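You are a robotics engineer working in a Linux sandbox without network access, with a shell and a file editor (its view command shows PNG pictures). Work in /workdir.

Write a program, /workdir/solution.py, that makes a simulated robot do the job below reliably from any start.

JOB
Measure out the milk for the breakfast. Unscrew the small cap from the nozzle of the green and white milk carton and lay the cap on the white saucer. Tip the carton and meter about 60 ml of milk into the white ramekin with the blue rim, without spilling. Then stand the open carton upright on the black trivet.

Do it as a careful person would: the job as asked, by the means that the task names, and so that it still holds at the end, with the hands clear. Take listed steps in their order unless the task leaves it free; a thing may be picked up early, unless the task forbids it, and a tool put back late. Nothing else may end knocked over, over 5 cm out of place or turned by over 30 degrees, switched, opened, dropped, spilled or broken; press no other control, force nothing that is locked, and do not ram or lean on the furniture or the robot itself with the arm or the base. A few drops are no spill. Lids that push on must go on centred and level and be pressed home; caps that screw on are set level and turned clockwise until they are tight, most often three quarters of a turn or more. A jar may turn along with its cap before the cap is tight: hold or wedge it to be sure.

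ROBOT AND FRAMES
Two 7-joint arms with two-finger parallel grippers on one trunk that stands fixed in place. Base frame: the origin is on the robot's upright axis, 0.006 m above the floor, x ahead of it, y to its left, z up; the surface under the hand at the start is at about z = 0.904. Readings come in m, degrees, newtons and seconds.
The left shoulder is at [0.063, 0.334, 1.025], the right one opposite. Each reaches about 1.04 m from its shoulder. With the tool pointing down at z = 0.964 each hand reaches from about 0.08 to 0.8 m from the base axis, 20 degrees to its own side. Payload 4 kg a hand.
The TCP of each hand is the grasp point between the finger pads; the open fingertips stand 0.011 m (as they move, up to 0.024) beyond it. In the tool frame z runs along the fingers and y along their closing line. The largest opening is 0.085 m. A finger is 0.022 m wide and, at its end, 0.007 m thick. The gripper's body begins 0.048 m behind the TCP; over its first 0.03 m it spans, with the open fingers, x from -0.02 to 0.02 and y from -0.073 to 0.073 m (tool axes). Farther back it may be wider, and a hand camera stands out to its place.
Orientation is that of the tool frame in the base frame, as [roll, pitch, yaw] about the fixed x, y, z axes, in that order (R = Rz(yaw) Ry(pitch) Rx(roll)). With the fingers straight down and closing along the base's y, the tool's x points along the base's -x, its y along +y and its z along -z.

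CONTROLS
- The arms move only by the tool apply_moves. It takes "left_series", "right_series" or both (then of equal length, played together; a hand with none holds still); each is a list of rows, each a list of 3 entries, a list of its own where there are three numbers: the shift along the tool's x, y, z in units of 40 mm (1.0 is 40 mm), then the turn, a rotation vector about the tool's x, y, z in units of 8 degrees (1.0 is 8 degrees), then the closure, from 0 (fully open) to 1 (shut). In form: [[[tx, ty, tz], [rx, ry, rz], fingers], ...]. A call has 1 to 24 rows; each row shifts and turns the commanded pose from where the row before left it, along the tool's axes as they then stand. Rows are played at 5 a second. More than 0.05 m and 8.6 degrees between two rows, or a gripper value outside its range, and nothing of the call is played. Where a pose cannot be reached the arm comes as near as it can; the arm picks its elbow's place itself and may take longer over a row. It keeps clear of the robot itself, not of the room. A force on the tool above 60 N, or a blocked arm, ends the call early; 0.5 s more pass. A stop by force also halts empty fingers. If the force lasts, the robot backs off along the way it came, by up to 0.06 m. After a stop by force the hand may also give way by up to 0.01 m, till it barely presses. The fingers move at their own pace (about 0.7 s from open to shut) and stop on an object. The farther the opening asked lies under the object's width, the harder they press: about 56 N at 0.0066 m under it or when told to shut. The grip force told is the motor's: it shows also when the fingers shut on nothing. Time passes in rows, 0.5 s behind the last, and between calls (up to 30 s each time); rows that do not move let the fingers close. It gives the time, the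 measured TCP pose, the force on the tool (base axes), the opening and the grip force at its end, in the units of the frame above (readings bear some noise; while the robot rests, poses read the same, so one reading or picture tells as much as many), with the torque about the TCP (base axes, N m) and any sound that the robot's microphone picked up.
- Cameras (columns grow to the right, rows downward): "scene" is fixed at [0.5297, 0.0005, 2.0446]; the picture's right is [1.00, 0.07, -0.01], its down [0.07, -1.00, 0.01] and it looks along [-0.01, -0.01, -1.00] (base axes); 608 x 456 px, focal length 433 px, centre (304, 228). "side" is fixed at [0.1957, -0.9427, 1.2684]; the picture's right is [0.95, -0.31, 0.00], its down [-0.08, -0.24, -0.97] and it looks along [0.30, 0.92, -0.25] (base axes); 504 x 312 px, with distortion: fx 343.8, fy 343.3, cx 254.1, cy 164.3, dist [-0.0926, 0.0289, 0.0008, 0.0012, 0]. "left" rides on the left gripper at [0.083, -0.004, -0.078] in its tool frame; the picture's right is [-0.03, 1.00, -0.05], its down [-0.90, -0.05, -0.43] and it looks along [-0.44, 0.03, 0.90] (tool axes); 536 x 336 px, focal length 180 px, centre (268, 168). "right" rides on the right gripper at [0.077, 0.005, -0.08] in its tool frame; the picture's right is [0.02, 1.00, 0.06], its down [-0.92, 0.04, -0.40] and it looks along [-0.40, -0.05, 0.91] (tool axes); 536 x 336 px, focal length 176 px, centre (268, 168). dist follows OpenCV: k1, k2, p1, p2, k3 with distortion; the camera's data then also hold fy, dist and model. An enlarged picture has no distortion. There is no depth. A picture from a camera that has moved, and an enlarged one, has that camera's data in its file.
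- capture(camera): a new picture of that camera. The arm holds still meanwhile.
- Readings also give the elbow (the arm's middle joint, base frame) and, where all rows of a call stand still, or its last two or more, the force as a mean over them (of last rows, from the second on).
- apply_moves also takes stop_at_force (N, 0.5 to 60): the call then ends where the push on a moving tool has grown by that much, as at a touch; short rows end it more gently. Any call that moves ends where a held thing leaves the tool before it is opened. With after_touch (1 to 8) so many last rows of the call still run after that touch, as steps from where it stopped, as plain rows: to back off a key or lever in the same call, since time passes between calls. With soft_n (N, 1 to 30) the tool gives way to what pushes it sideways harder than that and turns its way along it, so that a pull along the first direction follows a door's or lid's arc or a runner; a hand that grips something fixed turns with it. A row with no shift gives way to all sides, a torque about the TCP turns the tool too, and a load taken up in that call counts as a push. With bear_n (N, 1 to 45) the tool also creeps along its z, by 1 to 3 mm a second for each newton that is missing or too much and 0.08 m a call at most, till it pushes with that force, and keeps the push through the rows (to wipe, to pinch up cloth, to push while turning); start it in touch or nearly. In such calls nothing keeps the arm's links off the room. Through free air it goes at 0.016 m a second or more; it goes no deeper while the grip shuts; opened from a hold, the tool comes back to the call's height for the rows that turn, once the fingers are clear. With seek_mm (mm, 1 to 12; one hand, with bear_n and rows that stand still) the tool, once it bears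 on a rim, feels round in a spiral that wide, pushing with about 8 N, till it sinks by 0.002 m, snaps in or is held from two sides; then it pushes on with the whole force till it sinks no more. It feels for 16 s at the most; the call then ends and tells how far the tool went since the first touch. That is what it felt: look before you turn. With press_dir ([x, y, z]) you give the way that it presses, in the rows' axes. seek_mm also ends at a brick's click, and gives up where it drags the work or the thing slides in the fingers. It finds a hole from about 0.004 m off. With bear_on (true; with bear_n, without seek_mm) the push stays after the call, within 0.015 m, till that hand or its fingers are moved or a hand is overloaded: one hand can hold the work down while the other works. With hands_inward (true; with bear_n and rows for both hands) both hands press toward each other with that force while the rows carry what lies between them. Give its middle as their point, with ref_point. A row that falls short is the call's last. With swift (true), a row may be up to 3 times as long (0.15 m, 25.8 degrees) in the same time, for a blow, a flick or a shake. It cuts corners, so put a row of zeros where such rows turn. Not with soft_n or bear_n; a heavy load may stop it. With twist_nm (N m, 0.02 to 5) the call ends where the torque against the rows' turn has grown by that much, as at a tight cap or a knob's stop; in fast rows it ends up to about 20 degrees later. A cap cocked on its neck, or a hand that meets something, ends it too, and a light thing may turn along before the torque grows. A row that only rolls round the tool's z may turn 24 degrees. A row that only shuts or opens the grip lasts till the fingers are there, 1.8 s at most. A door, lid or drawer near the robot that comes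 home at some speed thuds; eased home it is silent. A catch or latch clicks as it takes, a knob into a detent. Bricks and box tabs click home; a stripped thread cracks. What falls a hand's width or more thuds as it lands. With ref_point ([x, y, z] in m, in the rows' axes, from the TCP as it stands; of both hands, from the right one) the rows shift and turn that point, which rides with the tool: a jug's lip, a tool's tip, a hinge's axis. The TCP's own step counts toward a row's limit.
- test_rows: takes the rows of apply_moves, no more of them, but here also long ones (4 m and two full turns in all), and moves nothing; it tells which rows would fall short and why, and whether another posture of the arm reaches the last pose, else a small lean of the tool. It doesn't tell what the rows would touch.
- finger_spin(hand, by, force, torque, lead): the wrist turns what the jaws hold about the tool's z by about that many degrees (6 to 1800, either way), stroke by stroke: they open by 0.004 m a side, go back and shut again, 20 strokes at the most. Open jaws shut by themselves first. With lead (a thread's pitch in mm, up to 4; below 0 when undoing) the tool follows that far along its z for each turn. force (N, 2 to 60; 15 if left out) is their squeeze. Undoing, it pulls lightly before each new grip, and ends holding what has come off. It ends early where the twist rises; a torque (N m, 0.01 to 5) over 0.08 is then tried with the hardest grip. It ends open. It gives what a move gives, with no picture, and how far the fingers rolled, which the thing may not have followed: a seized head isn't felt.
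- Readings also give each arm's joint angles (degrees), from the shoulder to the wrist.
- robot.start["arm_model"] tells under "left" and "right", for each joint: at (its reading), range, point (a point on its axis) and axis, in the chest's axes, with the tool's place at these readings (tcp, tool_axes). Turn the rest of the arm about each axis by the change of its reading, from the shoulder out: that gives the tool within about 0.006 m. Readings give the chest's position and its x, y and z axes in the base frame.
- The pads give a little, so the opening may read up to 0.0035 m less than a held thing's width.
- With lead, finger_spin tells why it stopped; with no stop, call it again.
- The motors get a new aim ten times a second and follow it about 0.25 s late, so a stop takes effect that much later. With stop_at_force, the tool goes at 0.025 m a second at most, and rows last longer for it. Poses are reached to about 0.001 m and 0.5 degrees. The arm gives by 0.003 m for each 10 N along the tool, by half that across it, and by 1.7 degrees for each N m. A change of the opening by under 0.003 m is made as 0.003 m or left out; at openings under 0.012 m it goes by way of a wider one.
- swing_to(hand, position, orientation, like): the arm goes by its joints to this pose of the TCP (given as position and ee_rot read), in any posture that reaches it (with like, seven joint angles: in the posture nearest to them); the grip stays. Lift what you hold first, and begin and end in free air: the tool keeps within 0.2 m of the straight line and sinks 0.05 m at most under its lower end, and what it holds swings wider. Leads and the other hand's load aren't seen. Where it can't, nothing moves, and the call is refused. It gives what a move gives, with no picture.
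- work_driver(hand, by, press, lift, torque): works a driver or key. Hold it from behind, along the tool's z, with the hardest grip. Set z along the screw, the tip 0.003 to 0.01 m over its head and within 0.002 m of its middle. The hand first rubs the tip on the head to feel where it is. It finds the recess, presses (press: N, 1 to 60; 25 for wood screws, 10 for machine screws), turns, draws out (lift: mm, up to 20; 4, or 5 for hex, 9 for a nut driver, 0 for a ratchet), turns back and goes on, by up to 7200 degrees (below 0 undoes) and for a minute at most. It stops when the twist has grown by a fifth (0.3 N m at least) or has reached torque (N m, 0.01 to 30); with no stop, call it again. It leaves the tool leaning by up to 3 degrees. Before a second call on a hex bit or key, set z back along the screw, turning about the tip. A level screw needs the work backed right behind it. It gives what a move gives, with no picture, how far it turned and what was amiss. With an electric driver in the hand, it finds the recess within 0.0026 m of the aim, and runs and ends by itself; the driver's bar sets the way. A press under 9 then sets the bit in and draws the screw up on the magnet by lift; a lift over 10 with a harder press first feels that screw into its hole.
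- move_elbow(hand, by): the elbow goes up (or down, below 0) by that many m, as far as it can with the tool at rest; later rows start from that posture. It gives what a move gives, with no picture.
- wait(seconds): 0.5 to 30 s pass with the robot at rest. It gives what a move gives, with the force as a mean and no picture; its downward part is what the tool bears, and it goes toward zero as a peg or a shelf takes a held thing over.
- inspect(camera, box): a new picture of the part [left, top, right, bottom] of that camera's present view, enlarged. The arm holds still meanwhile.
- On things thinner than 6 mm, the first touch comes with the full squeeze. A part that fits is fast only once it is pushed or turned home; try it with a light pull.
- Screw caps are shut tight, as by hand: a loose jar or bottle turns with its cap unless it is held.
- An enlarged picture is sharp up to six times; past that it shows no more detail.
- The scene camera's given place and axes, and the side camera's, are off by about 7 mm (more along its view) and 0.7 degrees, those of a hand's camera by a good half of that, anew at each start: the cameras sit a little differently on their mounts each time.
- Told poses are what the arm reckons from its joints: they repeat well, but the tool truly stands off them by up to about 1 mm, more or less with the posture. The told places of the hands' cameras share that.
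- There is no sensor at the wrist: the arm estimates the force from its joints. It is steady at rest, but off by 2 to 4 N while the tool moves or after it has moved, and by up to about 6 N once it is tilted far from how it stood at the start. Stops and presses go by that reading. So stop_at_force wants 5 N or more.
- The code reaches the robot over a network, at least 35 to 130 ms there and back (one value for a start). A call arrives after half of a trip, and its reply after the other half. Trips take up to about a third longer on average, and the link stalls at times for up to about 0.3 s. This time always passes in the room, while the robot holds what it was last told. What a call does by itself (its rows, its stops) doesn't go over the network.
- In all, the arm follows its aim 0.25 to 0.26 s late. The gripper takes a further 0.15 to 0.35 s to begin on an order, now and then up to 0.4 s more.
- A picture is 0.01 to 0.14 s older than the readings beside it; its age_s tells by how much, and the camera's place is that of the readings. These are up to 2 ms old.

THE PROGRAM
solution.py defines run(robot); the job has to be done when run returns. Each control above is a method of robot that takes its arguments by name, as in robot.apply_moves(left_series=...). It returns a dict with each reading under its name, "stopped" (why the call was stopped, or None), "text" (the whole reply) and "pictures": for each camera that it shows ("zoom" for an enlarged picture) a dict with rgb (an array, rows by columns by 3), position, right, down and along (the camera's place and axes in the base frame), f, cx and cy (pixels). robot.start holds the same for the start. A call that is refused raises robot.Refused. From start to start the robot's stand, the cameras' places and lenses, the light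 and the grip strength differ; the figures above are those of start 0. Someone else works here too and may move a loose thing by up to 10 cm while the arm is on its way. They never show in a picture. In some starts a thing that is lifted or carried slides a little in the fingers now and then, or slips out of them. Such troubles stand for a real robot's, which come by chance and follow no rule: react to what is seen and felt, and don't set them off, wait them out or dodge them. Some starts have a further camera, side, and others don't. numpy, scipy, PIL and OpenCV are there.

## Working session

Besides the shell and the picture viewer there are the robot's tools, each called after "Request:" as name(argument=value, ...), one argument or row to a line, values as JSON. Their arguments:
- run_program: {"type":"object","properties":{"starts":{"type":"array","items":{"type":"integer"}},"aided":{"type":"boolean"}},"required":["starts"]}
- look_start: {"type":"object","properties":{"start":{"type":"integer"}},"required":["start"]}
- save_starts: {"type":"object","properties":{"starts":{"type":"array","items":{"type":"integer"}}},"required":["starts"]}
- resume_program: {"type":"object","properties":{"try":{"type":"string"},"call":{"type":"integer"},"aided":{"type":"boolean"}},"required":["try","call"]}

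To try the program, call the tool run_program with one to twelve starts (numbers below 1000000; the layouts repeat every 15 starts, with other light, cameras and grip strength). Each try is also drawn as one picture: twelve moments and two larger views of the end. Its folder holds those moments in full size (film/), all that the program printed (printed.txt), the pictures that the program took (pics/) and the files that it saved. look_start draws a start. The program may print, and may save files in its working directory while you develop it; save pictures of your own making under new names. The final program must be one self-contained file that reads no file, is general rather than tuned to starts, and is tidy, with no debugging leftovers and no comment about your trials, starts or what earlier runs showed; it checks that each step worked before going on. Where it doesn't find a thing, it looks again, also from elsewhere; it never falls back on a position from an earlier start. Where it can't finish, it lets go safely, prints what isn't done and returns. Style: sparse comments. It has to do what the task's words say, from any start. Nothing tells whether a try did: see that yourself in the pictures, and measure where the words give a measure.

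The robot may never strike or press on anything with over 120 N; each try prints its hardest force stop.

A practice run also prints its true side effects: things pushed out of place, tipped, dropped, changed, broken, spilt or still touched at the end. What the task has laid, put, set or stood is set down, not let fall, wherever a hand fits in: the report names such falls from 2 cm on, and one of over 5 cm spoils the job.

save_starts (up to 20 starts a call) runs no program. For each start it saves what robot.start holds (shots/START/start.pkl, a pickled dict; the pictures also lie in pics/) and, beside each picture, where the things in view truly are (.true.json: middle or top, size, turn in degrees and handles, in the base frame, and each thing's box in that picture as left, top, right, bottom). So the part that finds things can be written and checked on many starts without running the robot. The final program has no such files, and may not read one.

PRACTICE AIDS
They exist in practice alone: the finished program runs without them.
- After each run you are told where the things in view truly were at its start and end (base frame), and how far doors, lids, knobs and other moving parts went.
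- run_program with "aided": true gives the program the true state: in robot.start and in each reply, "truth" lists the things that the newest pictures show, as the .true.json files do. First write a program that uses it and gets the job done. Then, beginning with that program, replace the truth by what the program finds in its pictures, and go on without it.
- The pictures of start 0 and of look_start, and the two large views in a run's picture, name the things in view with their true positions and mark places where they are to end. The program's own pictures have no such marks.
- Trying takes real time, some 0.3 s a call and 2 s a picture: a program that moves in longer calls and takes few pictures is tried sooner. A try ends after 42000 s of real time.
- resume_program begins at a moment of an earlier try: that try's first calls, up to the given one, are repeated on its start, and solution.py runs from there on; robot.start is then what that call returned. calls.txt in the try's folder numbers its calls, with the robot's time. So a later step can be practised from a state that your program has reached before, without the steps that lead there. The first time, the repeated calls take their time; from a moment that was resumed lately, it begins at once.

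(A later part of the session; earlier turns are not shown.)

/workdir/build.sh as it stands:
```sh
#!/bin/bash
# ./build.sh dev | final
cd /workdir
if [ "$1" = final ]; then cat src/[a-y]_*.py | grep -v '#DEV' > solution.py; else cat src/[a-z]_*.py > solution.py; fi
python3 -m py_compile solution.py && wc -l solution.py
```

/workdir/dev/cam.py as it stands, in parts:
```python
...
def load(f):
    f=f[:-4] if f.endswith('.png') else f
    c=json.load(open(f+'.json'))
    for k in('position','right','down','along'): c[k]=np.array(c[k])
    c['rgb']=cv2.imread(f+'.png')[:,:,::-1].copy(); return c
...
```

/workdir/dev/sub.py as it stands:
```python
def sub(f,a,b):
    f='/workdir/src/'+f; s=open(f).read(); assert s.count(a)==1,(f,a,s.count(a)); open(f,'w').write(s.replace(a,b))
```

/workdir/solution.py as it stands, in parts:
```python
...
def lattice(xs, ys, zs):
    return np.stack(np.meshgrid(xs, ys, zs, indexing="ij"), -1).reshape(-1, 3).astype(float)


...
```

```bash
cd /workdir && python3 - <<'E'
import ast,collections,re
src=open('solution.py').read(); t=ast.parse(src)
names=collections.Counter()
for n in ast.walk(t):
    if isinstance(n,ast.Name) and isinstance(n.ctx,ast.Load): names[n.id]+=1
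    if isinstance(n,ast.Attribute) and isinstance(n.ctx,ast.Load): names[n.attr]+=1
for n in ast.walk(t):
    if isinstance(n,(ast.FunctionDef,ast.ClassDef)) and not names[n.name]: print('unused def',n.name)
    if isinstance(n,ast.Name) and isinstance(n.ctx,ast.Store) and not names[n.id]: print('unused name',n.id,n.lineno)
    if isinstance(n,ast.Attribute) and isinstance(n.ctx,ast.Store) and not names[n.attr]: print('unused attr',n.attr,n.lineno)
    if isinstance(n,ast.FunctionDef):
        loc={x.id for x in ast.walk(n) if isinstance(x,ast.Name) and isinstance(x.ctx,ast.Load)}
        for x in ast.walk(n):
            if isinstance(x,ast.Name) and isinstance(x.ctx,ast.Store) and x.id not in loc and x.id!='_': print('unused local',n.name,x.id)
        for a in n.args.args:
            if a.arg not in loc and a.arg!='self': print('unused arg',n.name,a.arg)
print([ (i+1,len(l)) for i,l in enumerate(src.split('\n')) if len(l)>120])
E
```

```text
unused def run
unused def __init__
unused arg evidence view
unused arg evidence states
unused arg evidence width
unused arg evidence width
unused arg evidence width
unused def __init__
unused def __init__
unused def __init__
unused def __init__
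unused name _ 309
unused name _ 871
unused name _ 883
unused name _ 1083
unused name _ 1157
unused name _ 1177
unused name _ 1202
unused name _ 1259
[(689, 121)]
```

```bash
cd /workdir && python3 - <<'E'
import glob,json,collections
S=collections.defaultdict(set); P=collections.defaultdict(list)
for f in sorted(glob.glob('shots/*/pics/*scene*.true.json')):
    d=json.load(open(f)); s=int(f.split('/')[1])
    d=d if isinstance(d,list) else d.get('things',d)
    for t in d:
        if any(k in t['name'] for k in ('carton','ramekin','saucer','trivet')):
            S[t['name']].add(str(t.get('size')))
            if 'carton' in t['name']: P[s%15].append((s,t.get('centre'),t.get('yaw')))
for k,v in S.items(): print(k,len(v),sorted(v))
for k in sorted(P): print(k,P[k])
E
sed -n 686,691p solution.py
```

```text
shelf stable milk carton 1 ['[0.09, 0.061, 0.188]']
blue-rimmed ramekin 1 ['[0.085, 0.085, 0.062]']
trivet 12 ['[0.167, 0.167, 0.017]', '[0.171, 0.171, 0.017]', '[0.173, 0.173, 0.017]', '[0.173, 0.173, 0.018]', '[0.176, 0.176, 0.017]', '[0.177, 0.177, 0.018]', '[0.179, 0.179, 0.019]', '[0.183, 0.183, 0.017]', '[0.186, 0.186, 0.018]', '[0.186, 0.186, 0.019]', '[0.187, 0.187, 0.018]', '[0.194, 0.194, 0.017]']
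saucer 1 ['[0.15, 0.148, 0.02]']
0 [(0, [0.583, -0.146, 0.998], 4.0), (1245, [0.583, -0.146, 0.998], 4.0), (15, [0.583, -0.146, 0.998], 4.0), (56790, [0.583, -0.146, 0.998], 4.0)]
1 [(1, [0.509, -0.207, 0.999], -5.0), (16, [0.509, -0.207, 0.999], -5.0), (2356, [0.509, -0.207, 0.999], -5.0), (612346, [0.509, -0.207, 0.999], -5.0)]
2 [(17, [0.528, -0.227, 1.004], -5.0), (2, [0.528, -0.227, 1.004], -5.0), (27182, [0.528, -0.227, 1.004], -5.0), (278912, [0.528, -0.227, 1.004], -5.0), (3467, [0.528, -0.227, 1.004], -5.0), (77777, [0.528, -0.227, 1.004], -5.0)]
3 [(18, [0.535, -0.157, 1.009], 0.0), (3, [0.535, -0.157, 1.009], 0.0), (4578, [0.535, -0.157, 1.009], 0.0)]
4 [(19, [0.557, -0.172, 1.007], 5.0), (4, [0.557, -0.172, 1.007], 5.0), (5689, [0.557, -0.172, 1.007], 5.0), (945679, [0.557, -0.172, 1.007], 5.0)]
5 [(31415, [0.569, -0.214, 1.002], -1.0), (5, [0.569, -0.214, 1.002], -1.0)]
6 [(500001, [0.535, -0.166, 1.002], 5.0), (6, [0.536, -0.166, 1.002], 5.0)]
7 [(7, [0.531, -0.093, 0.998], 7.0), (723457, [0.531, -0.093, 0.998], 7.0)]
8 [(8, [0.551, -0.199, 1.005], 1.0)]
9 [(490134, [0.579, -0.14, 1.001], 2.0), (9, [0.579, -0.14, 1.001], 2.0), (99999, [0.579, -0.14, 1.001], 2.0)]
10 [(10, [0.535, -0.288, 0.996], -7.0)]
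11 [(11, [0.548, -0.192, 1.004], 1.0), (167801, [0.548, -0.192, 1.004], 1.0)]
12 [(12, [0.577, -0.145, 1.002], 1.0)]
13 [(13, [0.553, -0.284, 1.011], -6.0), (389023, [0.553, -0.284, 1.011], -6.0), (834568, [0.553, -0.284, 1.011], -6.0), (88888, [0.553, -0.284, 1.011], -6.0)]
14 [(14, [0.545, -0.292, 0.997], -6.0)]
                     lattice((-0.02, 0.02), (-0.04, 0.04), (-0.07, -0.042))]
            for side in (-1, 1):
                parts.append(lattice((-0.012, 0.012), side * (half + np.array([-0.002, 0.016])), (-0.04, 0.024)))
                parts.append(lattice((-0.021, 0.021), side * (half + np.array([-0.008, 0.036])), (-0.09, -0.06, -0.022)))
            if hand != camera:
                parts.append(lattice((0.03, 0.135), (-0.035, 0.035), (-0.17, -0.065)))
```

```bash
cd /workdir && cp -r src dev/src_v28 && python3 - <<'E'
import sys; sys.path.insert(0,'dev')
from sub import sub
sub('d_rig.py','''                parts.append(lattice((-0.012, 0.012), side * (half + np.array([-0.002, 0.016])), (-0.04, 0.024)))
                parts.append(lattice((-0.021, 0.021), side * (half + np.array([-0.008, 0.036])), (-0.09, -0.06, -0.022)))
''','''                parts += [lattice((-0.012, 0.012), side * np.add(half, (-0.002, 0.016)), (-0.04, 0.024)),
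                          lattice((-0.021, 0.021), side * np.add(half, (-0.008, 0.036)), (-0.09, -0.06, -0.022))]
''')
E
./build.sh final && md5sum solution.py
```

```text
1259 solution.py
d2617fbc3d4d877846dd7926c6060b56  solution.py
```

Request:
run_program(
  starts=[100,101,102,103,104,105,106,107,108,109,110,111],
)

```text
start 100: the program ran to its end; ended at 209 s after 186 calls; force stops 0; side effects: none; picture: runs/029_start100/film.png
truly, at the start (base frame, m): shelf stable milk carton middle [0.535, -0.288, 0.996], turned -7.0 degrees; blue-rimmed ramekin middle [0.665, 0.064, 0.933], turned 12.0 degrees; trivet middle [0.431, -0.456, 0.911], turned -6.0 degrees; lid middle [0.535, -0.288, 1.088], turned -7.0 degrees; sifter lid middle [0.367, 0.078, 0.952], turned 33.0 degrees; breakfast bowl middle [0.396, -0.095, 0.936], turned -7.0 degrees; cinnamon shaker middle [0.367, 0.078, 0.926], turned 33.0 degrees; quarter-cup measure middle [0.527, -0.038, 0.914], turned 137.0 degrees; spoon middle [0.427, -0.229, 0.91], turned 26.0 degrees; small plastic cup middle [0.598, 0.0, 0.921], turned 28.0 degrees; half-cup measure middle [0.538, 0.085, 0.919], turned -150.0 degrees; eggshell middle [0.495, 0.16, 0.916], turned -49.0 degrees; dish soap pump middle [0.69, -0.359, 1.061], slid to -0.0 (shut 0.0, open 0.013)
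truly, at the end (base frame, m): shelf stable milk carton middle [0.428, -0.456, 1.013], turned -50.0 degrees; blue-rimmed ramekin middle [0.665, 0.064, 0.933], turned 12.0 degrees; trivet middle [0.431, -0.456, 0.911], turned -6.0 degrees; spoon middle [0.427, -0.229, 0.91], turned 26.0 degrees; dish soap pump middle [0.69, -0.359, 1.061], slid to -0.0 (shut 0.0, open 0.013); breakfast bowl middle [0.396, -0.095, 0.936], turned -7.0 degrees; kitchen scale middle [0.323, -0.834, 0.911], turned -56.0 degrees; dish soap middle [0.697, -0.366, 0.971], turned -46.0 degrees; apple middle [0.584, -0.725, 0.937], turned 26.0 degrees; quarter-cup measure middle [0.527, -0.038, 0.914], turned 137.0 degrees
truly, parts that move: dish soap pump slides from 0 (shut) to 13 (open) mm: -0 at the start, -0 to -0 on the way, -0 at the end; cane syrup bottle flip lid turns from 0 (shut) to 150 (open) degrees: -0 at the start, -0 to -0 on the way, -0 at the end
Done, with about 63 ml of milk in the ramekin.

start 101: the program ran to its end; ended at 224 s after 218 calls; force stops 0; side effects: milk broken; picture: runs/029_start101/film.png
truly, at the start (base frame, m): shelf stable milk carton middle [0.548, -0.192, 1.004], turned 1.0 degrees; blue-rimmed ramekin middle [0.637, 0.192, 0.941], turned 34.0 degrees; trivet middle [0.464, -0.368, 0.919], turned -13.0 degrees; lid middle [0.548, -0.192, 1.096], turned 1.0 degrees; breakfast bowl middle [0.383, -0.022, 0.943], turned 1.0 degrees; quarter-cup measure middle [0.504, 0.054, 0.921], turned 146.0 degrees; sifter lid middle [0.332, 0.151, 0.959], turned -25.0 degrees; small plastic cup middle [0.564, 0.106, 0.928], turned -20.0 degrees; half-cup measure middle [0.497, 0.177, 0.926], turned -142.0 degrees; cinnamon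 shaker middle [0.332, 0.151, 0.933], turned -25.0 degrees; spoon middle [0.428, -0.168, 0.918], turned 43.0 degrees; glass measuring jug middle [0.367, 0.303, 0.957], turned -21.0 degrees; eggshell middle [0.526, 0.287, 0.923], turned 23.0 degrees; eggshell middle [0.498, 0.329, 0.931], turned 0.0 degrees; saucer middle [0.736, -0.084, 0.92], turned 16.0 degrees
truly, at the end (base frame, m): shelf stable milk carton middle [0.548, -0.193, 1.004], turned 1.0 degrees; blue-rimmed ramekin middle [0.637, 0.192, 0.941], turned 34.0 degrees; trivet middle [0.464, -0.368, 0.919], turned -13.0 degrees; spoon middle [0.428, -0.168, 0.918], turned 43.0 degrees; breakfast bowl middle [0.383, -0.022, 0.943], turned 1.0 degrees; quarter-cup measure middle [0.504, 0.054, 0.921], turned 146.0 degrees; kitchen scale tare button middle [0.33, -0.792, 0.929], slid to -0.0 (shut 0.0, open 0.002); kitchen scale middle [0.432, -0.796, 0.919], turned -124.0 degrees; lid middle [0.736, -0.084, 0.921], turned 165.0 degrees; saucer middle [0.736, -0.084, 0.92], turned 16.0 degrees; small plastic cup middle [0.564, 0.106, 0.928], turned -20.0 degrees; sifter lid middle [0.332, 0.151, 0.959], turned -25.0 degrees; cinnamon shaker middle [0.332, 0.151, 0.933], turned -25.0 degrees
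truly, parts that move: kitchen scale tare button slides from 0 (shut) to 2 (open) mm: -0 at the start, -0 to -0 on the way, -0 at the end
Stopped: the ramekin is not to be seen. Not done: the milk measured into the ramekin; the carton stood on the trivet.

start 102: the program ran to its end; ended at 242 s after 178 calls; force stops 0; side effects: none; picture: runs/029_start102/film.png
truly, at the start (base frame, m): shelf stable milk carton middle [0.577, -0.145, 1.002], turned 1.0 degrees; blue-rimmed ramekin middle [0.666, 0.24, 0.939], turned 37.0 degrees; trivet middle [0.502, -0.317, 0.916], turned 15.0 degrees; lid middle [0.577, -0.145, 1.094], turned 1.0 degrees; sifter lid middle [0.388, 0.184, 0.957], turned 0.0 degrees; breakfast bowl middle [0.411, 0.026, 0.941], turned 1.0 degrees; cinnamon shaker middle [0.388, 0.184, 0.931], turned 0.0 degrees; quarter-cup measure middle [0.533, 0.101, 0.919], turned 145.0 degrees; spoon middle [0.449, -0.122, 0.916], turned 47.0 degrees; small plastic cup middle [0.586, 0.146, 0.926], turned -24.0 degrees; half-cup measure middle [0.525, 0.225, 0.924], turned -142.0 degrees; eggshell middle [0.473, 0.325, 0.921], turned 10.0 degrees; glass measuring jug middle [0.411, 0.43, 0.955], turned 26.0 degrees; eggshell middle [0.527, 0.377, 0.929], turned 0.0 degrees
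truly, at the end (base frame, m): shelf stable milk carton middle [0.502, -0.316, 1.018], turned -49.0 degrees; blue-rimmed ramekin middle [0.666, 0.24, 0.939], turned 37.0 degrees; trivet middle [0.502, -0.317, 0.916], turned 15.0 degrees; spoon middle [0.449, -0.122, 0.916], turned 47.0 degrees; breakfast bowl middle [0.411, 0.026, 0.941], turned 1.0 degrees; kitchen scale tare button middle [0.357, -0.809, 0.927], slid to -0.0 (shut 0.0, open 0.002); kitchen scale middle [0.444, -0.756, 0.917], turned -91.0 degrees; quarter-cup measure middle [0.533, 0.101, 0.919], turned 145.0 degrees
truly, parts that move: kitchen scale tare button slides from 0 (shut) to 2 (open) mm: -0 at the start, -0 to -0 on the way, -0 at the end; dish soap pump slides from 0 (shut) to 13 (open) mm: -0 at the start, -0 to -0 on the way, -0 at the end
Done, with about 59 ml of milk in the ramekin.

start 103: the program ran to its end; ended at 229 s after 177 calls; force stops 0; side effects: none; picture: runs/029_start103/film.png
truly, at the start (base frame, m): shelf stable milk carton middle [0.553, -0.284, 1.011], turned -6.0 degrees; blue-rimmed ramekin middle [0.698, 0.108, 0.948], turned 30.0 degrees; trivet middle [0.776, -0.18, 0.926], turned 11.0 degrees; sifter lid middle [0.378, 0.112, 0.967], turned 13.0 degrees; breakfast bowl middle [0.411, -0.094, 0.95], turned -6.0 degrees; cinnamon shaker middle [0.378, 0.112, 0.94], turned 13.0 degrees; quarter-cup measure middle [0.542, -0.034, 0.928], turned 138.0 degrees; glass measuring jug middle [0.41, 0.238, 0.964], turned 24.0 degrees; half-cup measure middle [0.551, 0.089, 0.933], turned -150.0 degrees; lid middle [0.553, -0.284, 1.103], turned -6.0 degrees; eggshell middle [0.538, 0.18, 0.93], turned 15.0 degrees; spoon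 middle [0.416, -0.253, 0.925], turned 29.0 degrees; small plastic cup middle [0.646, -0.017, 0.935], turned 34.0 degrees; kitchen scale middle [0.333, -0.881, 0.926], turned -74.0 degrees; eggshell middle [0.572, 0.239, 0.938], turned -7.0 degrees; saucer middle [0.496, -0.448, 0.927], turned -8.0 degrees
truly, at the end (base frame, m): shelf stable milk carton middle [0.777, -0.18, 1.028], turned -42.0 degrees; blue-rimmed ramekin middle [0.698, 0.108, 0.948], turned 30.0 degrees; trivet middle [0.776, -0.18, 0.926], turned 11.0 degrees; small plastic cup middle [0.646, -0.017, 0.935], turned 34.0 degrees; quarter-cup measure middle [0.542, -0.034, 0.928], turned 138.0 degrees; half-cup measure middle [0.551, 0.089, 0.933], turned -150.0 degrees; breakfast bowl middle [0.411, -0.094, 0.95], turned -6.0 degrees; dish soap pump middle [0.893, -0.412, 1.075], slid to -0.0 (shut 0.0, open 0.013); lid middle [0.496, -0.449, 0.929], turned 138.0 degrees; spoon middle [0.416, -0.253, 0.925], turned 29.0 degrees; saucer middle [0.496, -0.448, 0.927], turned -8.0 degrees; kitchen scale middle [0.333, -0.881, 0.926], turned -74.0 degrees; eggshell middle [0.538, 0.18, 0.93], turned 15.0 degrees; dish soap middle [0.884, -0.416, 0.985], turned -158.0 degrees; sifter lid middle [0.378, 0.112, 0.967], turned 13.0 degrees; eggshell middle [0.572, 0.239, 0.938], turned -7.0 degrees
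truly, parts that move: dish soap pump slides from 0 (shut) to 13 (open) mm: -0 at the start, -0 to -0 on the way, -0 at the end
Done, with about 63 ml of milk in the ramekin.

start 104: the program ran to its end; ended at 229 s after 179 calls; force stops 0; side effects: none; picture: runs/029_start104/film.png
truly, at the start (base frame, m): shelf stable milk carton middle [0.545, -0.292, 0.997], turned -6.0 degrees; blue-rimmed ramekin middle [0.679, 0.061, 0.934], turned 22.0 degrees; trivet middle [0.76, -0.227, 0.912], turned 8.0 degrees; lid middle [0.545, -0.292, 1.089], turned -6.0 degrees; sifter lid middle [0.372, 0.032, 0.953], turned -8.0 degrees; cinnamon shaker middle [0.372, 0.032, 0.926], turned -8.0 degrees; breakfast bowl middle [0.405, -0.101, 0.936], turned -6.0 degrees; half-cup measure middle [0.545, 0.081, 0.919], turned -150.0 degrees; quarter-cup measure middle [0.535, -0.042, 0.914], turned 138.0 degrees; small plastic cup middle [0.589, -0.003, 0.921], turned 0.0 degrees; spoon middle [0.432, -0.27, 0.911], turned 57.0 degrees; eggshell middle [0.503, 0.189, 0.916], turned 15.0 degrees; saucer middle [0.44, -0.466, 0.913], turned -19.0 degrees; eggshell middle [0.567, 0.231, 0.923], turned -8.0 degrees; glass measuring jug middle [0.463, 0.291, 0.95], turned 3.0 degrees
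truly, at the end (base frame, m): shelf stable milk carton middle [0.763, -0.225, 1.015], turned -47.0 degrees; blue-rimmed ramekin middle [0.679, 0.061, 0.934], turned 22.0 degrees; trivet middle [0.76, -0.227, 0.912], turned 8.0 degrees; cane syrup bottle flip lid middle [0.488, -0.73, 1.073], turned to -0.0 degrees (shut 0.0, open 150.0); quarter-cup measure middle [0.535, -0.042, 0.914], turned 138.0 degrees; small plastic cup middle [0.589, -0.003, 0.921], turned 0.0 degrees; cane syrup bottle middle [0.488, -0.73, 0.986], turned -52.0 degrees; lid middle [0.441, -0.466, 0.915], turned -44.0 degrees; saucer middle [0.44, -0.466, 0.913], turned -19.0 degrees; half-cup measure middle [0.545, 0.081, 0.919], turned -150.0 degrees; breakfast bowl middle [0.405, -0.101, 0.936], turned -6.0 degrees; spoon middle [0.432, -0.27, 0.911], turned 57.0 degrees; sifter lid middle [0.372, 0.032, 0.953], turned -8.0 degrees; bag of trail mix middle [0.805, -0.497, 0.998], turned 143.0 degrees; cinnamon shaker middle [0.372, 0.032, 0.926], turned -8.0 degrees; kitchen scale middle [0.338, -0.932, 0.912], turned -146.0 degrees
truly, parts that move: cane syrup bottle flip lid turns from 0 (shut) to 150 (open) degrees: -0 at the start, -0 to -0 on the way, -0 at the end
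Done, with about 59 ml of milk in the ramekin.

start 105: the program ran to its end; ended at 231 s after 182 calls; force stops 0; side effects: none; picture: runs/029_start105/film.png
truly, at the start (base frame, m): shelf stable milk carton middle [0.583, -0.146, 0.998], turned 4.0 degrees; blue-rimmed ramekin middle [0.658, 0.253, 0.935], turned 33.0 degrees; trivet middle [0.517, -0.341, 0.912], turned -15.0 degrees; sifter lid middle [0.394, 0.217, 0.953], turned 18.0 degrees; breakfast bowl middle [0.41, 0.016, 0.937], turned 4.0 degrees; lid middle [0.583, -0.146, 1.09], turned 4.0 degrees; cinnamon shaker middle [0.394, 0.217, 0.927], turned 18.0 degrees; quarter-cup measure middle [0.527, 0.098, 0.915], turned 148.0 degrees; spoon middle [0.432, -0.107, 0.912], turned 25.0 degrees; half-cup measure middle [0.514, 0.221, 0.92], turned -139.0 degrees; eggshell middle [0.468, 0.294, 0.917], turned 7.0 degrees; small plastic cup middle [0.607, 0.154, 0.922], turned 43.0 degrees; glass measuring jug middle [0.349, 0.41, 0.951], turned 18.0 degrees
truly, at the end (base frame, m): shelf stable milk carton middle [0.517, -0.34, 1.014], turned -50.0 degrees; blue-rimmed ramekin middle [0.658, 0.253, 0.935], turned 33.0 degrees; trivet middle [0.517, -0.341, 0.912], turned -15.0 degrees; spoon middle [0.432, -0.107, 0.912], turned 25.0 degrees; breakfast bowl middle [0.41, 0.016, 0.937], turned 4.0 degrees; kitchen scale middle [0.519, -0.775, 0.913], turned -84.0 degrees; bag of trail mix middle [0.775, -0.417, 0.999], turned 33.0 degrees; quarter-cup measure middle [0.527, 0.098, 0.915], turned 148.0 degrees
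truly, parts that move: kitchen scale tare button slides from 0 (shut) to 2 (open) mm: -0 at the start, -0 to -0 on the way, -0 at the end
Done, with about 58 ml of milk in the ramekin.

start 106: the program ran to its end; ended at 212 s after 169 calls; force stops 0; side effects: none; picture: runs/029_start106/film.png
truly, at the start (base frame, m): shelf stable milk carton middle [0.509, -0.207, 0.999], turned -5.0 degrees; blue-rimmed ramekin middle [0.631, 0.162, 0.936], turned 3.0 degrees; trivet middle [0.717, -0.096, 0.913], turned -23.0 degrees; lid middle [0.509, -0.207, 1.091], turned -5.0 degrees; sifter lid middle [0.372, 0.162, 0.955], turned 49.0 degrees; cinnamon shaker middle [0.372, 0.162, 0.928], turned 49.0 degrees; breakfast bowl middle [0.364, -0.02, 0.939], turned -5.0 degrees; saucer middle [0.429, -0.361, 0.915], turned -3.0 degrees; spoon middle [0.389, -0.182, 0.913], turned 52.0 degrees; half-cup measure middle [0.499, 0.166, 0.921], turned -148.0 degrees; small plastic cup middle [0.531, 0.084, 0.923], turned -5.0 degrees; quarter-cup measure middle [0.493, 0.042, 0.917], turned 139.0 degrees; glass measuring jug middle [0.36, 0.318, 0.952], turned 38.0 degrees; eggshell middle [0.533, 0.277, 0.918], turned 39.0 degrees; eggshell middle [0.517, 0.317, 0.926], turned -6.0 degrees
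truly, at the end (base frame, m): shelf stable milk carton middle [0.716, -0.094, 1.016], turned -40.0 degrees; blue-rimmed ramekin middle [0.631, 0.162, 0.936], turned 3.0 degrees; trivet middle [0.717, -0.096, 0.913], turned -23.0 degrees; quarter-cup measure middle [0.493, 0.042, 0.917], turned 139.0 degrees; small plastic cup middle [0.531, 0.084, 0.923], turned -5.0 degrees; half-cup measure middle [0.499, 0.166, 0.921], turned -148.0 degrees; breakfast bowl middle [0.364, -0.02, 0.939], turned -5.0 degrees; spoon middle [0.389, -0.182, 0.913], turned 52.0 degrees; sifter lid middle [0.372, 0.162, 0.955], turned 49.0 degrees; kitchen scale middle [0.326, -0.849, 0.914], turned -71.0 degrees; cinnamon shaker middle [0.372, 0.162, 0.928], turned 49.0 degrees; eggshell middle [0.533, 0.277, 0.918], turned 39.0 degrees; lid middle [0.436, -0.363, 0.917], turned -39.0 degrees; saucer middle [0.43, -0.361, 0.915], turned -3.0 degrees; apple middle [0.602, -0.654, 0.937], turned 69.0 degrees; bag of trail mix middle [0.811, -0.37, 1.0], turned -84.0 degrees
Done, with about 59 ml of milk in the ramekin.

start 107: the program ran to its end; ended at 181 s after 179 calls; force stops 0; side effects: none; picture: runs/029_start107/film.png
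truly, at the start (base frame, m): shelf stable milk carton middle [0.528, -0.227, 1.004], turned -5.0 degrees; blue-rimmed ramekin middle [0.658, 0.186, 0.941], turned 10.0 degrees; trivet middle [0.469, -0.4, 0.919], turned 5.0 degrees; lid middle [0.528, -0.227, 1.096], turned -5.0 degrees; sifter lid middle [0.342, 0.127, 0.96], turned 29.0 degrees; quarter-cup measure middle [0.51, 0.022, 0.922], turned 140.0 degrees; breakfast bowl middle [0.381, -0.041, 0.944], turned -5.0 degrees; small plastic cup middle [0.566, 0.067, 0.928], turned -17.0 degrees; spoon middle [0.385, -0.174, 0.918], turned 23.0 degrees; half-cup measure middle [0.515, 0.145, 0.926], turned -148.0 degrees; cinnamon shaker middle [0.342, 0.127, 0.933], turned 29.0 degrees; eggshell middle [0.498, 0.236, 0.923], turned -35.0 degrees; eggshell middle [0.532, 0.297, 0.931], turned -6.0 degrees; glass measuring jug middle [0.355, 0.363, 0.957], turned 61.0 degrees; saucer middle [0.736, -0.157, 0.92], turned 0.0 degrees
truly, at the end (base frame, m): shelf stable milk carton middle [0.527, -0.227, 1.004], turned -5.0 degrees; blue-rimmed ramekin middle [0.658, 0.186, 0.941], turned 10.0 degrees; trivet middle [0.469, -0.4, 0.919], turned 5.0 degrees; spoon middle [0.385, -0.174, 0.918], turned 23.0 degrees; breakfast bowl middle [0.381, -0.041, 0.944], turned -5.0 degrees; quarter-cup measure middle [0.51, 0.022, 0.922], turned 140.0 degrees; small plastic cup middle [0.566, 0.067, 0.928], turned -17.0 degrees; lid middle [0.735, -0.157, 0.922], turned 155.0 degrees; saucer middle [0.736, -0.157, 0.92], turned 0.0 degrees; kitchen scale middle [0.341, -0.87, 0.919], turned -78.0 degrees; sifter lid middle [0.342, 0.127, 0.96], turned 29.0 degrees; cinnamon shaker middle [0.342, 0.127, 0.933],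 turned 29.0 degrees; apple middle [0.624, -0.649, 0.941], turned 42.0 degrees
Stopped: the ramekin is not to be seen. Not done: the milk measured into the ramekin; the carton stood on the trivet.

start 108: the program ran to its end; ended at 202 s after 163 calls; force stops 0; side effects: none; picture: runs/029_start108/film.png
truly, at the start (base frame, m): shelf stable milk carton middle [0.535, -0.157, 1.009], turned 0.0 degrees; blue-rimmed ramekin middle [0.621, 0.264, 0.946], turned 7.0 degrees; trivet middle [0.732, -0.022, 0.925], turned 8.0 degrees; lid middle [0.535, -0.157, 1.101], turned 0.0 degrees; sifter lid middle [0.33, 0.146, 0.965], turned -45.0 degrees; cinnamon shaker middle [0.33, 0.146, 0.938], turned -45.0 degrees; breakfast bowl middle [0.375, 0.018, 0.949], turned 0.0 degrees; spoon middle [0.419, -0.094, 0.923], turned 18.0 degrees; saucer middle [0.481, -0.311, 0.925], turned 14.0 degrees; quarter-cup measure middle [0.498, 0.09, 0.926], turned 144.0 degrees; half-cup measure middle [0.494, 0.214, 0.931], turned -144.0 degrees; small plastic cup middle [0.573, 0.155, 0.933], turned 38.0 degrees; eggshell middle [0.468, 0.316, 0.928], turned 2.0 degrees; dish soap pump middle [0.527, 0.434, 1.073], slid to -0.0 (shut 0.0, open 0.013); eggshell middle [0.499, 0.366, 0.937], turned -2.0 degrees; glass measuring jug middle [0.356, 0.452, 0.962], turned -15.0 degrees
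truly, at the end (base frame, m): shelf stable milk carton middle [0.734, -0.023, 1.028], turned -35.0 degrees; blue-rimmed ramekin middle [0.621, 0.264, 0.946], turned 7.0 degrees; trivet middle [0.732, -0.022, 0.925], turned 8.0 degrees; small plastic cup middle [0.573, 0.155, 0.933], turned 38.0 degrees; quarter-cup measure middle [0.498, 0.09, 0.926], turned 144.0 degrees; half-cup measure middle [0.494, 0.214, 0.931], turned -144.0 degrees; spoon middle [0.419, -0.094, 0.923], turned 18.0 degrees; breakfast bowl middle [0.375, 0.018, 0.949], turned 0.0 degrees; kitchen scale middle [0.413, -0.797, 0.924], turned -75.0 degrees; sifter lid middle [0.33, 0.146, 0.965], turned -45.0 degrees; eggshell middle [0.468, 0.316, 0.928], turned 2.0 degrees; cinnamon shaker middle [0.33, 0.146, 0.938], turned -45.0 degrees; dish soap pump middle [0.527, 0.434, 1.073], slid to -0.0 (shut 0.0, open 0.013); eggshell middle [0.499, 0.366, 0.937], turned -2.0 degrees
truly, parts that move: dish soap pump slides from 0 (shut) to 13 (open) mm: -0 at the start, -0 to -0 on the way, -0 at the end
Done, with about 58 ml of milk in the ramekin.

start 109: the program ran to its end; ended at 184 s after 182 calls; force stops 0; side effects: none; picture: runs/029_start109/film.png
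truly, at the start (base frame, m): shelf stable milk carton middle [0.557, -0.172, 1.007], turned 5.0 degrees; blue-rimmed ramekin middle [0.624, 0.229, 0.944], turned 39.0 degrees; trivet middle [0.493, -0.362, 0.921], turned 13.0 degrees; breakfast bowl middle [0.38, -0.013, 0.946], turned 5.0 degrees; sifter lid middle [0.348, 0.207, 0.963], turned 37.0 degrees; lid middle [0.557, -0.172, 1.099], turned 5.0 degrees; cinnamon shaker middle [0.348, 0.207, 0.936], turned 37.0 degrees; quarter-cup measure middle [0.496, 0.071, 0.924], turned 150.0 degrees; half-cup measure middle [0.48, 0.193, 0.929], turned -138.0 degrees; small plastic cup middle [0.587, 0.139, 0.931], turned -37.0 degrees; spoon middle [0.416, -0.159, 0.921], turned 45.0 degrees; glass measuring jug middle [0.348, 0.333, 0.96], turned 9.0 degrees; eggshell middle [0.489, 0.31, 0.926], turned 12.0 degrees; eggshell middle [0.471, 0.345, 0.935], turned 5.0 degrees
truly, at the end (base frame, m): shelf stable milk carton middle [0.557, -0.171, 1.007], turned 5.0 degrees; blue-rimmed ramekin middle [0.624, 0.229, 0.944], turned 39.0 degrees; trivet middle [0.493, -0.362, 0.921], turned 13.0 degrees; spoon middle [0.416, -0.159, 0.921], turned 45.0 degrees; breakfast bowl middle [0.38, -0.013, 0.946], turned 5.0 degrees; quarter-cup measure middle [0.496, 0.071, 0.924], turned 150.0 degrees; lid middle [0.735, -0.042, 0.925], turned 165.0 degrees; saucer middle [0.732, -0.041, 0.923], turned 3.0 degrees; small plastic cup middle [0.587, 0.139, 0.931], turned -37.0 degrees; kitchen scale middle [0.504, -0.835, 0.922], turned -83.0 degrees; sifter lid middle [0.348, 0.207, 0.963], turned 37.0 degrees; half-cup measure middle [0.48, 0.193, 0.929], turned -138.0 degrees
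truly, parts that move: cane syrup bottle flip lid turns from 0 (shut) to 150 (open) degrees: -0 at the start, -0 to -0 on the way, -0 at the end
Stopped: the ramekin is not to be seen. Not done: the milk measured into the ramekin; the carton stood on the trivet.

start 110: the program ran to its end; ended at 251 s after 185 calls; force stops 0; side effects: milk broken; picture: runs/029_start110/film.png
truly, at the start (base frame, m): shelf stable milk carton middle [0.569, -0.214, 1.002], turned -1.0 degrees; blue-rimmed ramekin middle [0.667, 0.188, 0.94], turned 29.0 degrees; trivet middle [0.753, -0.11, 0.917], turned -12.0 degrees; sifter lid middle [0.373, 0.218, 0.958], turned 35.0 degrees; lid middle [0.569, -0.214, 1.094], turned -1.0 degrees; cinnamon shaker middle [0.373, 0.218, 0.932], turned 35.0 degrees; spoon middle [0.41, -0.206, 0.917], turned 44.0 degrees; breakfast bowl middle [0.412, -0.036, 0.942], turned -1.0 degrees; eggshell middle [0.468, 0.258, 0.921], turned 18.0 degrees; half-cup measure middle [0.536, 0.157, 0.925], turned -145.0 degrees; quarter-cup measure middle [0.537, 0.034, 0.92], turned 143.0 degrees; glass measuring jug middle [0.379, 0.362, 0.956], turned 44.0 degrees; small plastic cup middle [0.607, 0.078, 0.927], turned -13.0 degrees; eggshell middle [0.545, 0.309, 0.931], turned -3.0 degrees; saucer middle [0.493, -0.407, 0.918], turned -3.0 degrees
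truly, at the end (base frame, m): shelf stable milk carton middle [0.755, -0.111, 1.02], turned -40.0 degrees; blue-rimmed ramekin middle [0.667, 0.188, 0.94], turned 29.0 degrees; trivet middle [0.753, -0.11, 0.917], turned -12.0 degrees; small plastic cup middle [0.607, 0.078, 0.927], turned -13.0 degrees; quarter-cup measure middle [0.537, 0.034, 0.92], turned 143.0 degrees; cane syrup bottle flip lid middle [0.583, -0.594, 1.072], turned to -0.0 degrees (shut 0.0, open 150.0); half-cup measure middle [0.536, 0.157, 0.925], turned -145.0 degrees; breakfast bowl middle [0.412, -0.036, 0.942], turned -1.0 degrees; cane syrup bottle middle [0.582, -0.594, 0.988], turned 130.0 degrees; dish soap pump middle [0.795, 0.306, 1.067], slid to -0.0 (shut 0.0, open 0.013); spoon middle [0.41, -0.206, 0.917], turned 44.0 degrees; lid middle [0.492, -0.407, 0.92], turned 146.0 degrees; saucer middle [0.493, -0.407, 0.918], turned -3.0 degrees; bag of trail mix middle [0.872, -0.338, 1.003], turned 84.0 degrees; kitchen scale middle [0.421, -0.885, 0.917], turned -59.0 degrees; dish soap middle [0.788, 0.313, 0.977], turned 136.0 degrees
truly, parts that move: cane syrup bottle flip lid turns from 0 (shut) to 150 (open) degrees: -0 at the start, -0 to -0 on the way, -0 at the end; dish soap pump slides from 0 (shut) to 13 (open) mm: -0 at the start, -0 to -0 on the way, -0 at the end
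Done, with about 59 ml of milk in the ramekin.

start 111: the program ran to its end; ended at 195 s after 172 calls; force stops 0; side effects: none; picture: runs/029_start111/film.png
truly, at the start (base frame, m): shelf stable milk carton middle [0.536, -0.166, 1.002], turned 5.0 degrees; blue-rimmed ramekin middle [0.586, 0.25, 0.94], turned 42.0 degrees; trivet middle [0.716, -0.057, 0.917], turned 23.0 degrees; sifter lid middle [0.33, 0.226, 0.958], turned -18.0 degrees; breakfast bowl middle [0.36, -0.006, 0.942], turned 5.0 degrees; cinnamon shaker middle [0.33, 0.226, 0.932], turned -18.0 degrees; quarter-cup measure middle [0.477, 0.077, 0.92], turned 149.0 degrees; half-cup measure middle [0.462, 0.199, 0.925], turned -139.0 degrees; small plastic cup middle [0.542, 0.149, 0.927], turned -37.0 degrees; eggshell middle [0.37, 0.308, 0.922], turned -38.0 degrees; lid middle [0.536, -0.166, 1.094], turned 5.0 degrees; glass measuring jug middle [0.284, 0.401, 0.956], turned -16.0 degrees; spoon middle [0.388, -0.136, 0.917], turned 23.0 degrees; eggshell middle [0.503, 0.354, 0.93], turned 3.0 degrees; kitchen scale middle [0.449, -0.842, 0.917], turned -65.0 degrees; dish soap pump middle [0.658, -0.414, 1.067], slid to -0.0 (shut 0.0, open 0.013)
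truly, at the end (base frame, m): shelf stable milk carton middle [0.717, -0.055, 1.02], turned -39.0 degrees; blue-rimmed ramekin middle [0.586, 0.25, 0.94], turned 42.0 degrees; trivet middle [0.716, -0.057, 0.917], turned 23.0 degrees; quarter-cup measure middle [0.477, 0.077, 0.92], turned 149.0 degrees; small plastic cup middle [0.542, 0.149, 0.927], turned -37.0 degrees; half-cup measure middle [0.462, 0.199, 0.925], turned -139.0 degrees; breakfast bowl middle [0.36, -0.006, 0.942], turned 5.0 degrees; spoon middle [0.388, -0.136, 0.917], turned 23.0 degrees; cane syrup bottle flip lid middle [0.887, -0.242, 1.071], turned to -0.0 degrees (shut 0.0, open 150.0); cane syrup bottle middle [0.887, -0.242, 0.988], turned -179.0 degrees; kitchen scale middle [0.449, -0.842, 0.917], turned -65.0 degrees; sifter lid middle [0.33, 0.226, 0.958], turned -18.0 degrees; eggshell middle [0.503, 0.354, 0.93], turned 3.0 degrees; dish soap pump middle [0.658, -0.414, 1.067], slid to -0.0 (shut 0.0, open 0.013); cinnamon shaker middle [0.33, 0.226, 0.932], turned -18.0 degrees; lid middle [0.48, -0.327, 0.92], turned -30.0 degrees
truly, parts that move: dish soap pump slides from 0 (shut) to 13 (open) mm: -0 at the start, -0 to -0 on the way, -0 at the end; cane syrup bottle flip lid turns from 0 (shut) to 150 (open) degrees: -0 at the start, -0 to -0 on the way, -0 at the end
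Done, with about 62 ml of milk in the ramekin.
```

```bash
cd /workdir && ls runs/029_start107 runs/029_start107/pics | head -20; cut -c1-110 runs/029_start107/calls.txt | sed -n 30,135p
```

```text
runs/029_start107:
calls.txt
film
film.png
pics
printed.txt
solution.py

runs/029_start107/pics:
000_left.json
000_left.png
000_right.json
000_right.png
000_scene.json
000_scene.png
000_side.json
000_side.png
003_left.json
003_left.png
004_right.json
30 37.7 s apply_moves
31 37.8 s inspect
32 40.6 s apply_moves
33 40.7 s inspect
34 44.2 s apply_moves
35 44.2 s inspect
36 46.3 s apply_moves
37 47.8 s apply_moves
38 49.0 s apply_moves
39 50.2 s apply_moves
40 51.3 s apply_moves
41 52.5 s apply_moves
42 53.5 s wait
43 53.6 s inspect
44 55.9 s apply_moves
45 56.0 s inspect
46 58.9 s apply_moves
47 58.9 s inspect
48 59.3 s inspect
49 60.3 s apply_moves
50 62.1 s apply_moves
51 74.0 s finger_spin
52 75.6 s apply_moves
53 76.5 s apply_moves
54 76.6 s inspect
55 76.7 s inspect
56 79.9 s apply_moves
57 83.1 s apply_moves
58 85.1 s apply_moves
59 85.1 s inspect
60 86.9 s apply_moves
61 90.8 s apply_moves
62 91.8 s apply_moves
63 93.3 s apply_moves
64 95.3 s apply_moves
65 95.4 s inspect
66 95.5 s inspect
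67 97.6 s apply_moves
68 102.6 s apply_moves
69 106.8 s apply_moves
70 106.8 s inspect
71 106.9 s inspect
72 109.0 s apply_moves
73 109.1 s inspect
74 111.2 s apply_moves
75 111.2 s inspect
76 113.4 s apply_moves
77 113.4 s inspect
78 115.5 s apply_moves
79 115.6 s inspect
80 117.8 s apply_moves
81 117.8 s inspect
82 118.2 s inspect
83 118.4 s capture
84 118.5 s capture
85 118.5 s capture
86 120.3 s inspect
87 120.4 s inspect
88 120.6 s inspect
89 120.7 s inspect
90 120.8 s inspect
91 121.6 s inspect
92 121.7 s inspect
93 122.5 s inspect
94 122.6 s inspect
95 122.8 s inspect
96 122.9 s inspect
97 124.7 s apply_moves
98 124.7 s capture
99 124.8 s capture
100 124.9 s capture
101 127.0 s inspect
102 127.1 s inspect
103 127.2 s inspect
104 127.4 s inspect
105 127.5 s inspect
106 128.4 s inspect
107 133.2 s apply_moves
108 133.3 s capture
109 133.4 s capture
110 133.4 s capture
111 135.3 s inspect
112 135.4 s inspect
113 135.5 s inspect
114 135.6 s inspect
115 135.7 s inspect
116 136.4 s inspect
117 136.5 s inspect
118 140.5 s apply_moves
119 140.5 s capture
120 140.6 s capture
121 140.7 s capture
122 142.5 s inspect
123 142.6 s inspect
124 142.7 s inspect
125 142.8 s inspect
126 143.0 s inspect
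127 143.7 s inspect
128 143.7 s inspect
129 144.5 s inspect
130 144.5 s inspect
131 144.7 s inspect
132 144.8 s inspect
133 145.4 s inspect
134 145.5 s inspect
135 145.7 s inspect
```

View /workdir/runs/029_start107/film.png

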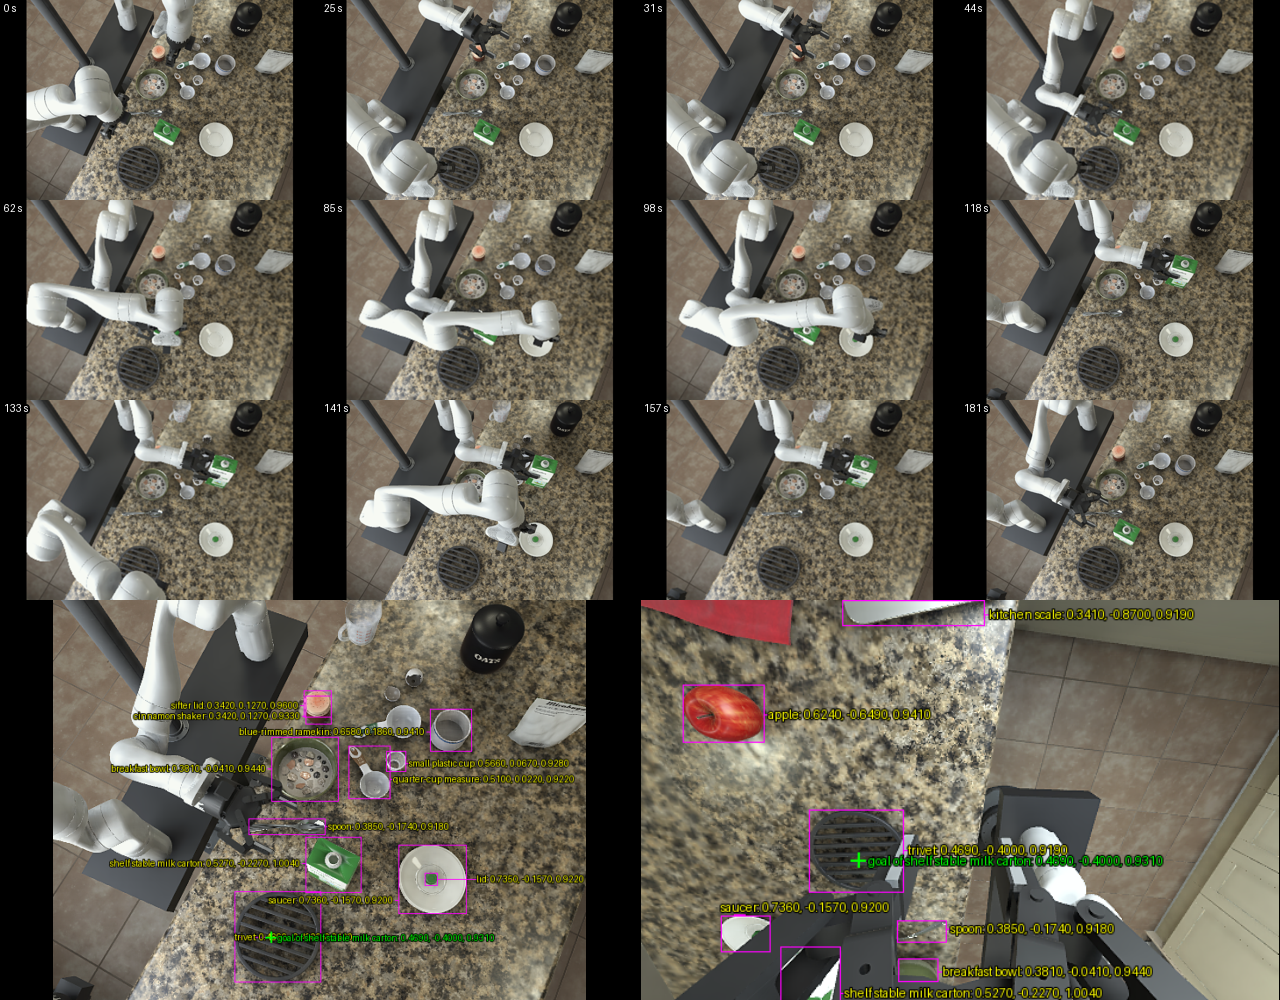

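```bash
cd /workdir && sed -n '/def pour(self)/,/# ---- the end/p' dev/src_v17/e_job.py; sed -n '/def confirm/,/def search/p' dev/src_v17/e_job.py; sed -n '/def stayed/,/def survey/p' dev/src_v17/e_job.py; cat dev/mont.py | head -20; for s in 101 109; do ls runs/029_start$s/pics/*.png | sed 's/.*\///' | tr '\n' ' ' | cut -c1-1100; echo; done; ls runs/029_start107/pics/08*.png
```

```text
    def pour(self):
        for _ in range(ATTEMPTS):
            ramekin = self.locate(RAMEKIN)
            toward = self.pour_bearing()
            self.carry(ramekin[:3] - 0.1 * heading(toward), toward - 90 + DROOP, self.check_hold)
            if not self.stayed(RAMEKIN, 0.015):
                continue
            try:
                self.tip_to(SAFE_TILT, toward)
                self.check_hold()
                self.watch_ramekin(toward)
                self.tip_to(self.outflow.tilt_for(self.outflow.remainder(self.milk), -3), toward)
                if not self.milk:
                    self.find_flow(toward)
                return self.meter(toward)
            except Moved:
                continue
            finally:
                if self.holds_carton():
                    self.tip_to(0, toward)
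        raise Trouble("the ramekin does not stay in place")

    # ---- the end
    def confirm(self, thing, state, cameras):
        """Looks closely where the thing is expected, and notes its place if it is there."""
        state = np.r_[self.above(state, thing.height + self.support(state) * (thing is CARTON)), state[3]]
        around = state[:3] + np.vstack([arc(thing.reach), arc(0.6 * thing.reach, -0.01)])
        fits = []
        for view in self.look(cameras, around, thing is not CARTON):
            fit = thing.refine([view], state)
            quality, seen = thing.quality([view], fit)
            ray = view.place - fit[:3]
            log("confirm", thing.name, view.camera, fit, "q %.2f seen %.2f" % (quality, seen), off(thing, fit))  #DEV
            if seen > 0.25:
                fits.append([(seen * ray[2]) ** 2 / np.linalg.norm(ray) ** 3, quality, *fit])
        if not fits:
            return False
        weights, qualities, fits = np.array(fits)[:, 0], np.array(fits)[:, 1], np.array(fits)[:, 2:]
        if np.average(qualities, weights=weights) < thing.enough:
            return False
        self.states[thing] = np.average(fits, 0, weights * (qualities >= thing.enough))
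        return True

    def search(self, thing):
    def stayed(self, thing, within, cameras=ALL_CAMERAS):
        return apart(self.states[thing], self.locate(thing, cameras)) < within

    def survey(self):
import sys, cv2, numpy as np
def mont(files, out, cols=3, scale=1.0):
    ims=[cv2.imread(f) if isinstance(f,str) else f for f in files]
    ims=[cv2.resize(i,None,fx=scale,fy=scale,interpolation=cv2.INTER_AREA if scale<1 else cv2.INTER_CUBIC) for i in ims]
    h=max(i.shape[0] for i in ims); w=max(i.shape[1] for i in ims)
    rows=(len(ims)+cols-1)//cols
    M=np.zeros((rows*h,cols*w,3),np.uint8)
    for k,i in enumerate(ims):
        M[k//cols*h:k//cols*h+i.shape[0],k%cols*w:k%cols*w+i.shape[1]]=i
        if isinstance(files[k],str): cv2.putText(M,files[k][-32:],(k%cols*w+3,k//cols*h+12),0,0.4,(0,255,255),1)
    cv2.imwrite(out,M)
if __name__=='__main__':
    mont(sys.argv[4:],sys.argv[1],int(sys.argv[2]),float(sys.argv[3]))
000_left.png 000_right.png 000_scene.png 000_side.png 003_left.png 004_right.png 009_scene.png 010_left.png 011_right.png 012_scene.png 013_left.png 014_right.png 015_zoom.png 016_zoom.png 017_scene.png 018_left.png 019_right.png 020_zoom.png 021_zoom.png 022_zoom.png 023_scene.png 024_left.png 025_right.png 026_zoom.png 027_zoom.png 028_scene.png 029_left.png 030_right.png 031_zoom.png 033_zoom.png 036_zoom.png 039_zoom.png 081_zoom.png 084_zoom.png 086_zoom.png 087_zoom.png 095_zoom.png 096_zoom.png 097_zoom.png 102_zoom.png 110_zoom.png 111_zoom.png 116_zoom.png 117_zoom.png 119_zoom.png 122_zoom.png 124_zoom.png 126_zoom.png 127_zoom.png 128_scene.png 129_left.png 130_right.png 131_zoom.png 132_zoom.png 133_zoom.png 134_zoom.png 135_zoom.png 136_zoom.png 137_zoom.png 138_zoom.png 139_zoom.png 140_zoom.png 141_zoom.png 142_zoom.png 143_zoom.png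 144_zoom.png 146_scene.png 147_left.png 148_right.png 149_zoom.png 150_zoom.png 151_zoom.png 152_zoom.png 153_zoom.png 154_zoom.png 155_zoom.png 156_zoom.png 157_zoom.png 158_zoom.png 159_zoom.png 160_zoom.png 161_zoom.png 162_zoom.png 165_

000_left.png 000_right.png 000_scene.png 000_side.png 003_left.png 004_right.png 009_scene.png 010_left.png 011_right.png 012_scene.png 013_left.png 014_right.png 015_zoom.png 016_zoom.png 017_scene.png 018_left.png 019_right.png 020_zoom.png 021_zoom.png 022_zoom.png 023_scene.png 024_left.png 025_right.png 026_zoom.png 027_zoom.png 028_zoom.png 029_scene.png 030_left.png 031_right.png 032_zoom.png 035_zoom.png 037_zoom.png 040_zoom.png 049_zoom.png 052_zoom.png 054_zoom.png 055_zoom.png 063_zoom.png 064_zoom.png 069_zoom.png 077_zoom.png 078_zoom.png 084_zoom.png 085_zoom.png 087_zoom.png 089_zoom.png 092_zoom.png 094_zoom.png 096_zoom.png 097_zoom.png 098_scene.png 099_left.png 100_right.png 101_zoom.png 102_zoom.png 103_zoom.png 104_zoom.png 105_zoom.png 106_zoom.png 107_zoom.png 108_zoom.png 109_zoom.png 110_zoom.png 111_zoom.png 113_scene.png 114_left.png 115_right.png 116_zoom.png 117_zoom.png 118_zoom.png 119_zoom.png 120_zoom.png 121_zoom.png 122_zoom.png 123_zoom.png 124_zoom.png 125_zoom.png 126_zoom.png 127_zoom.png 128_zoom.png 131_scene.png 132_left.png 133_right.png 13

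runs/029_start107/pics/084_zoom.png
runs/029_start107/pics/085_zoom.png
runs/029_start107/pics/087_zoom.png
runs/029_start107/pics/089_zoom.png
```

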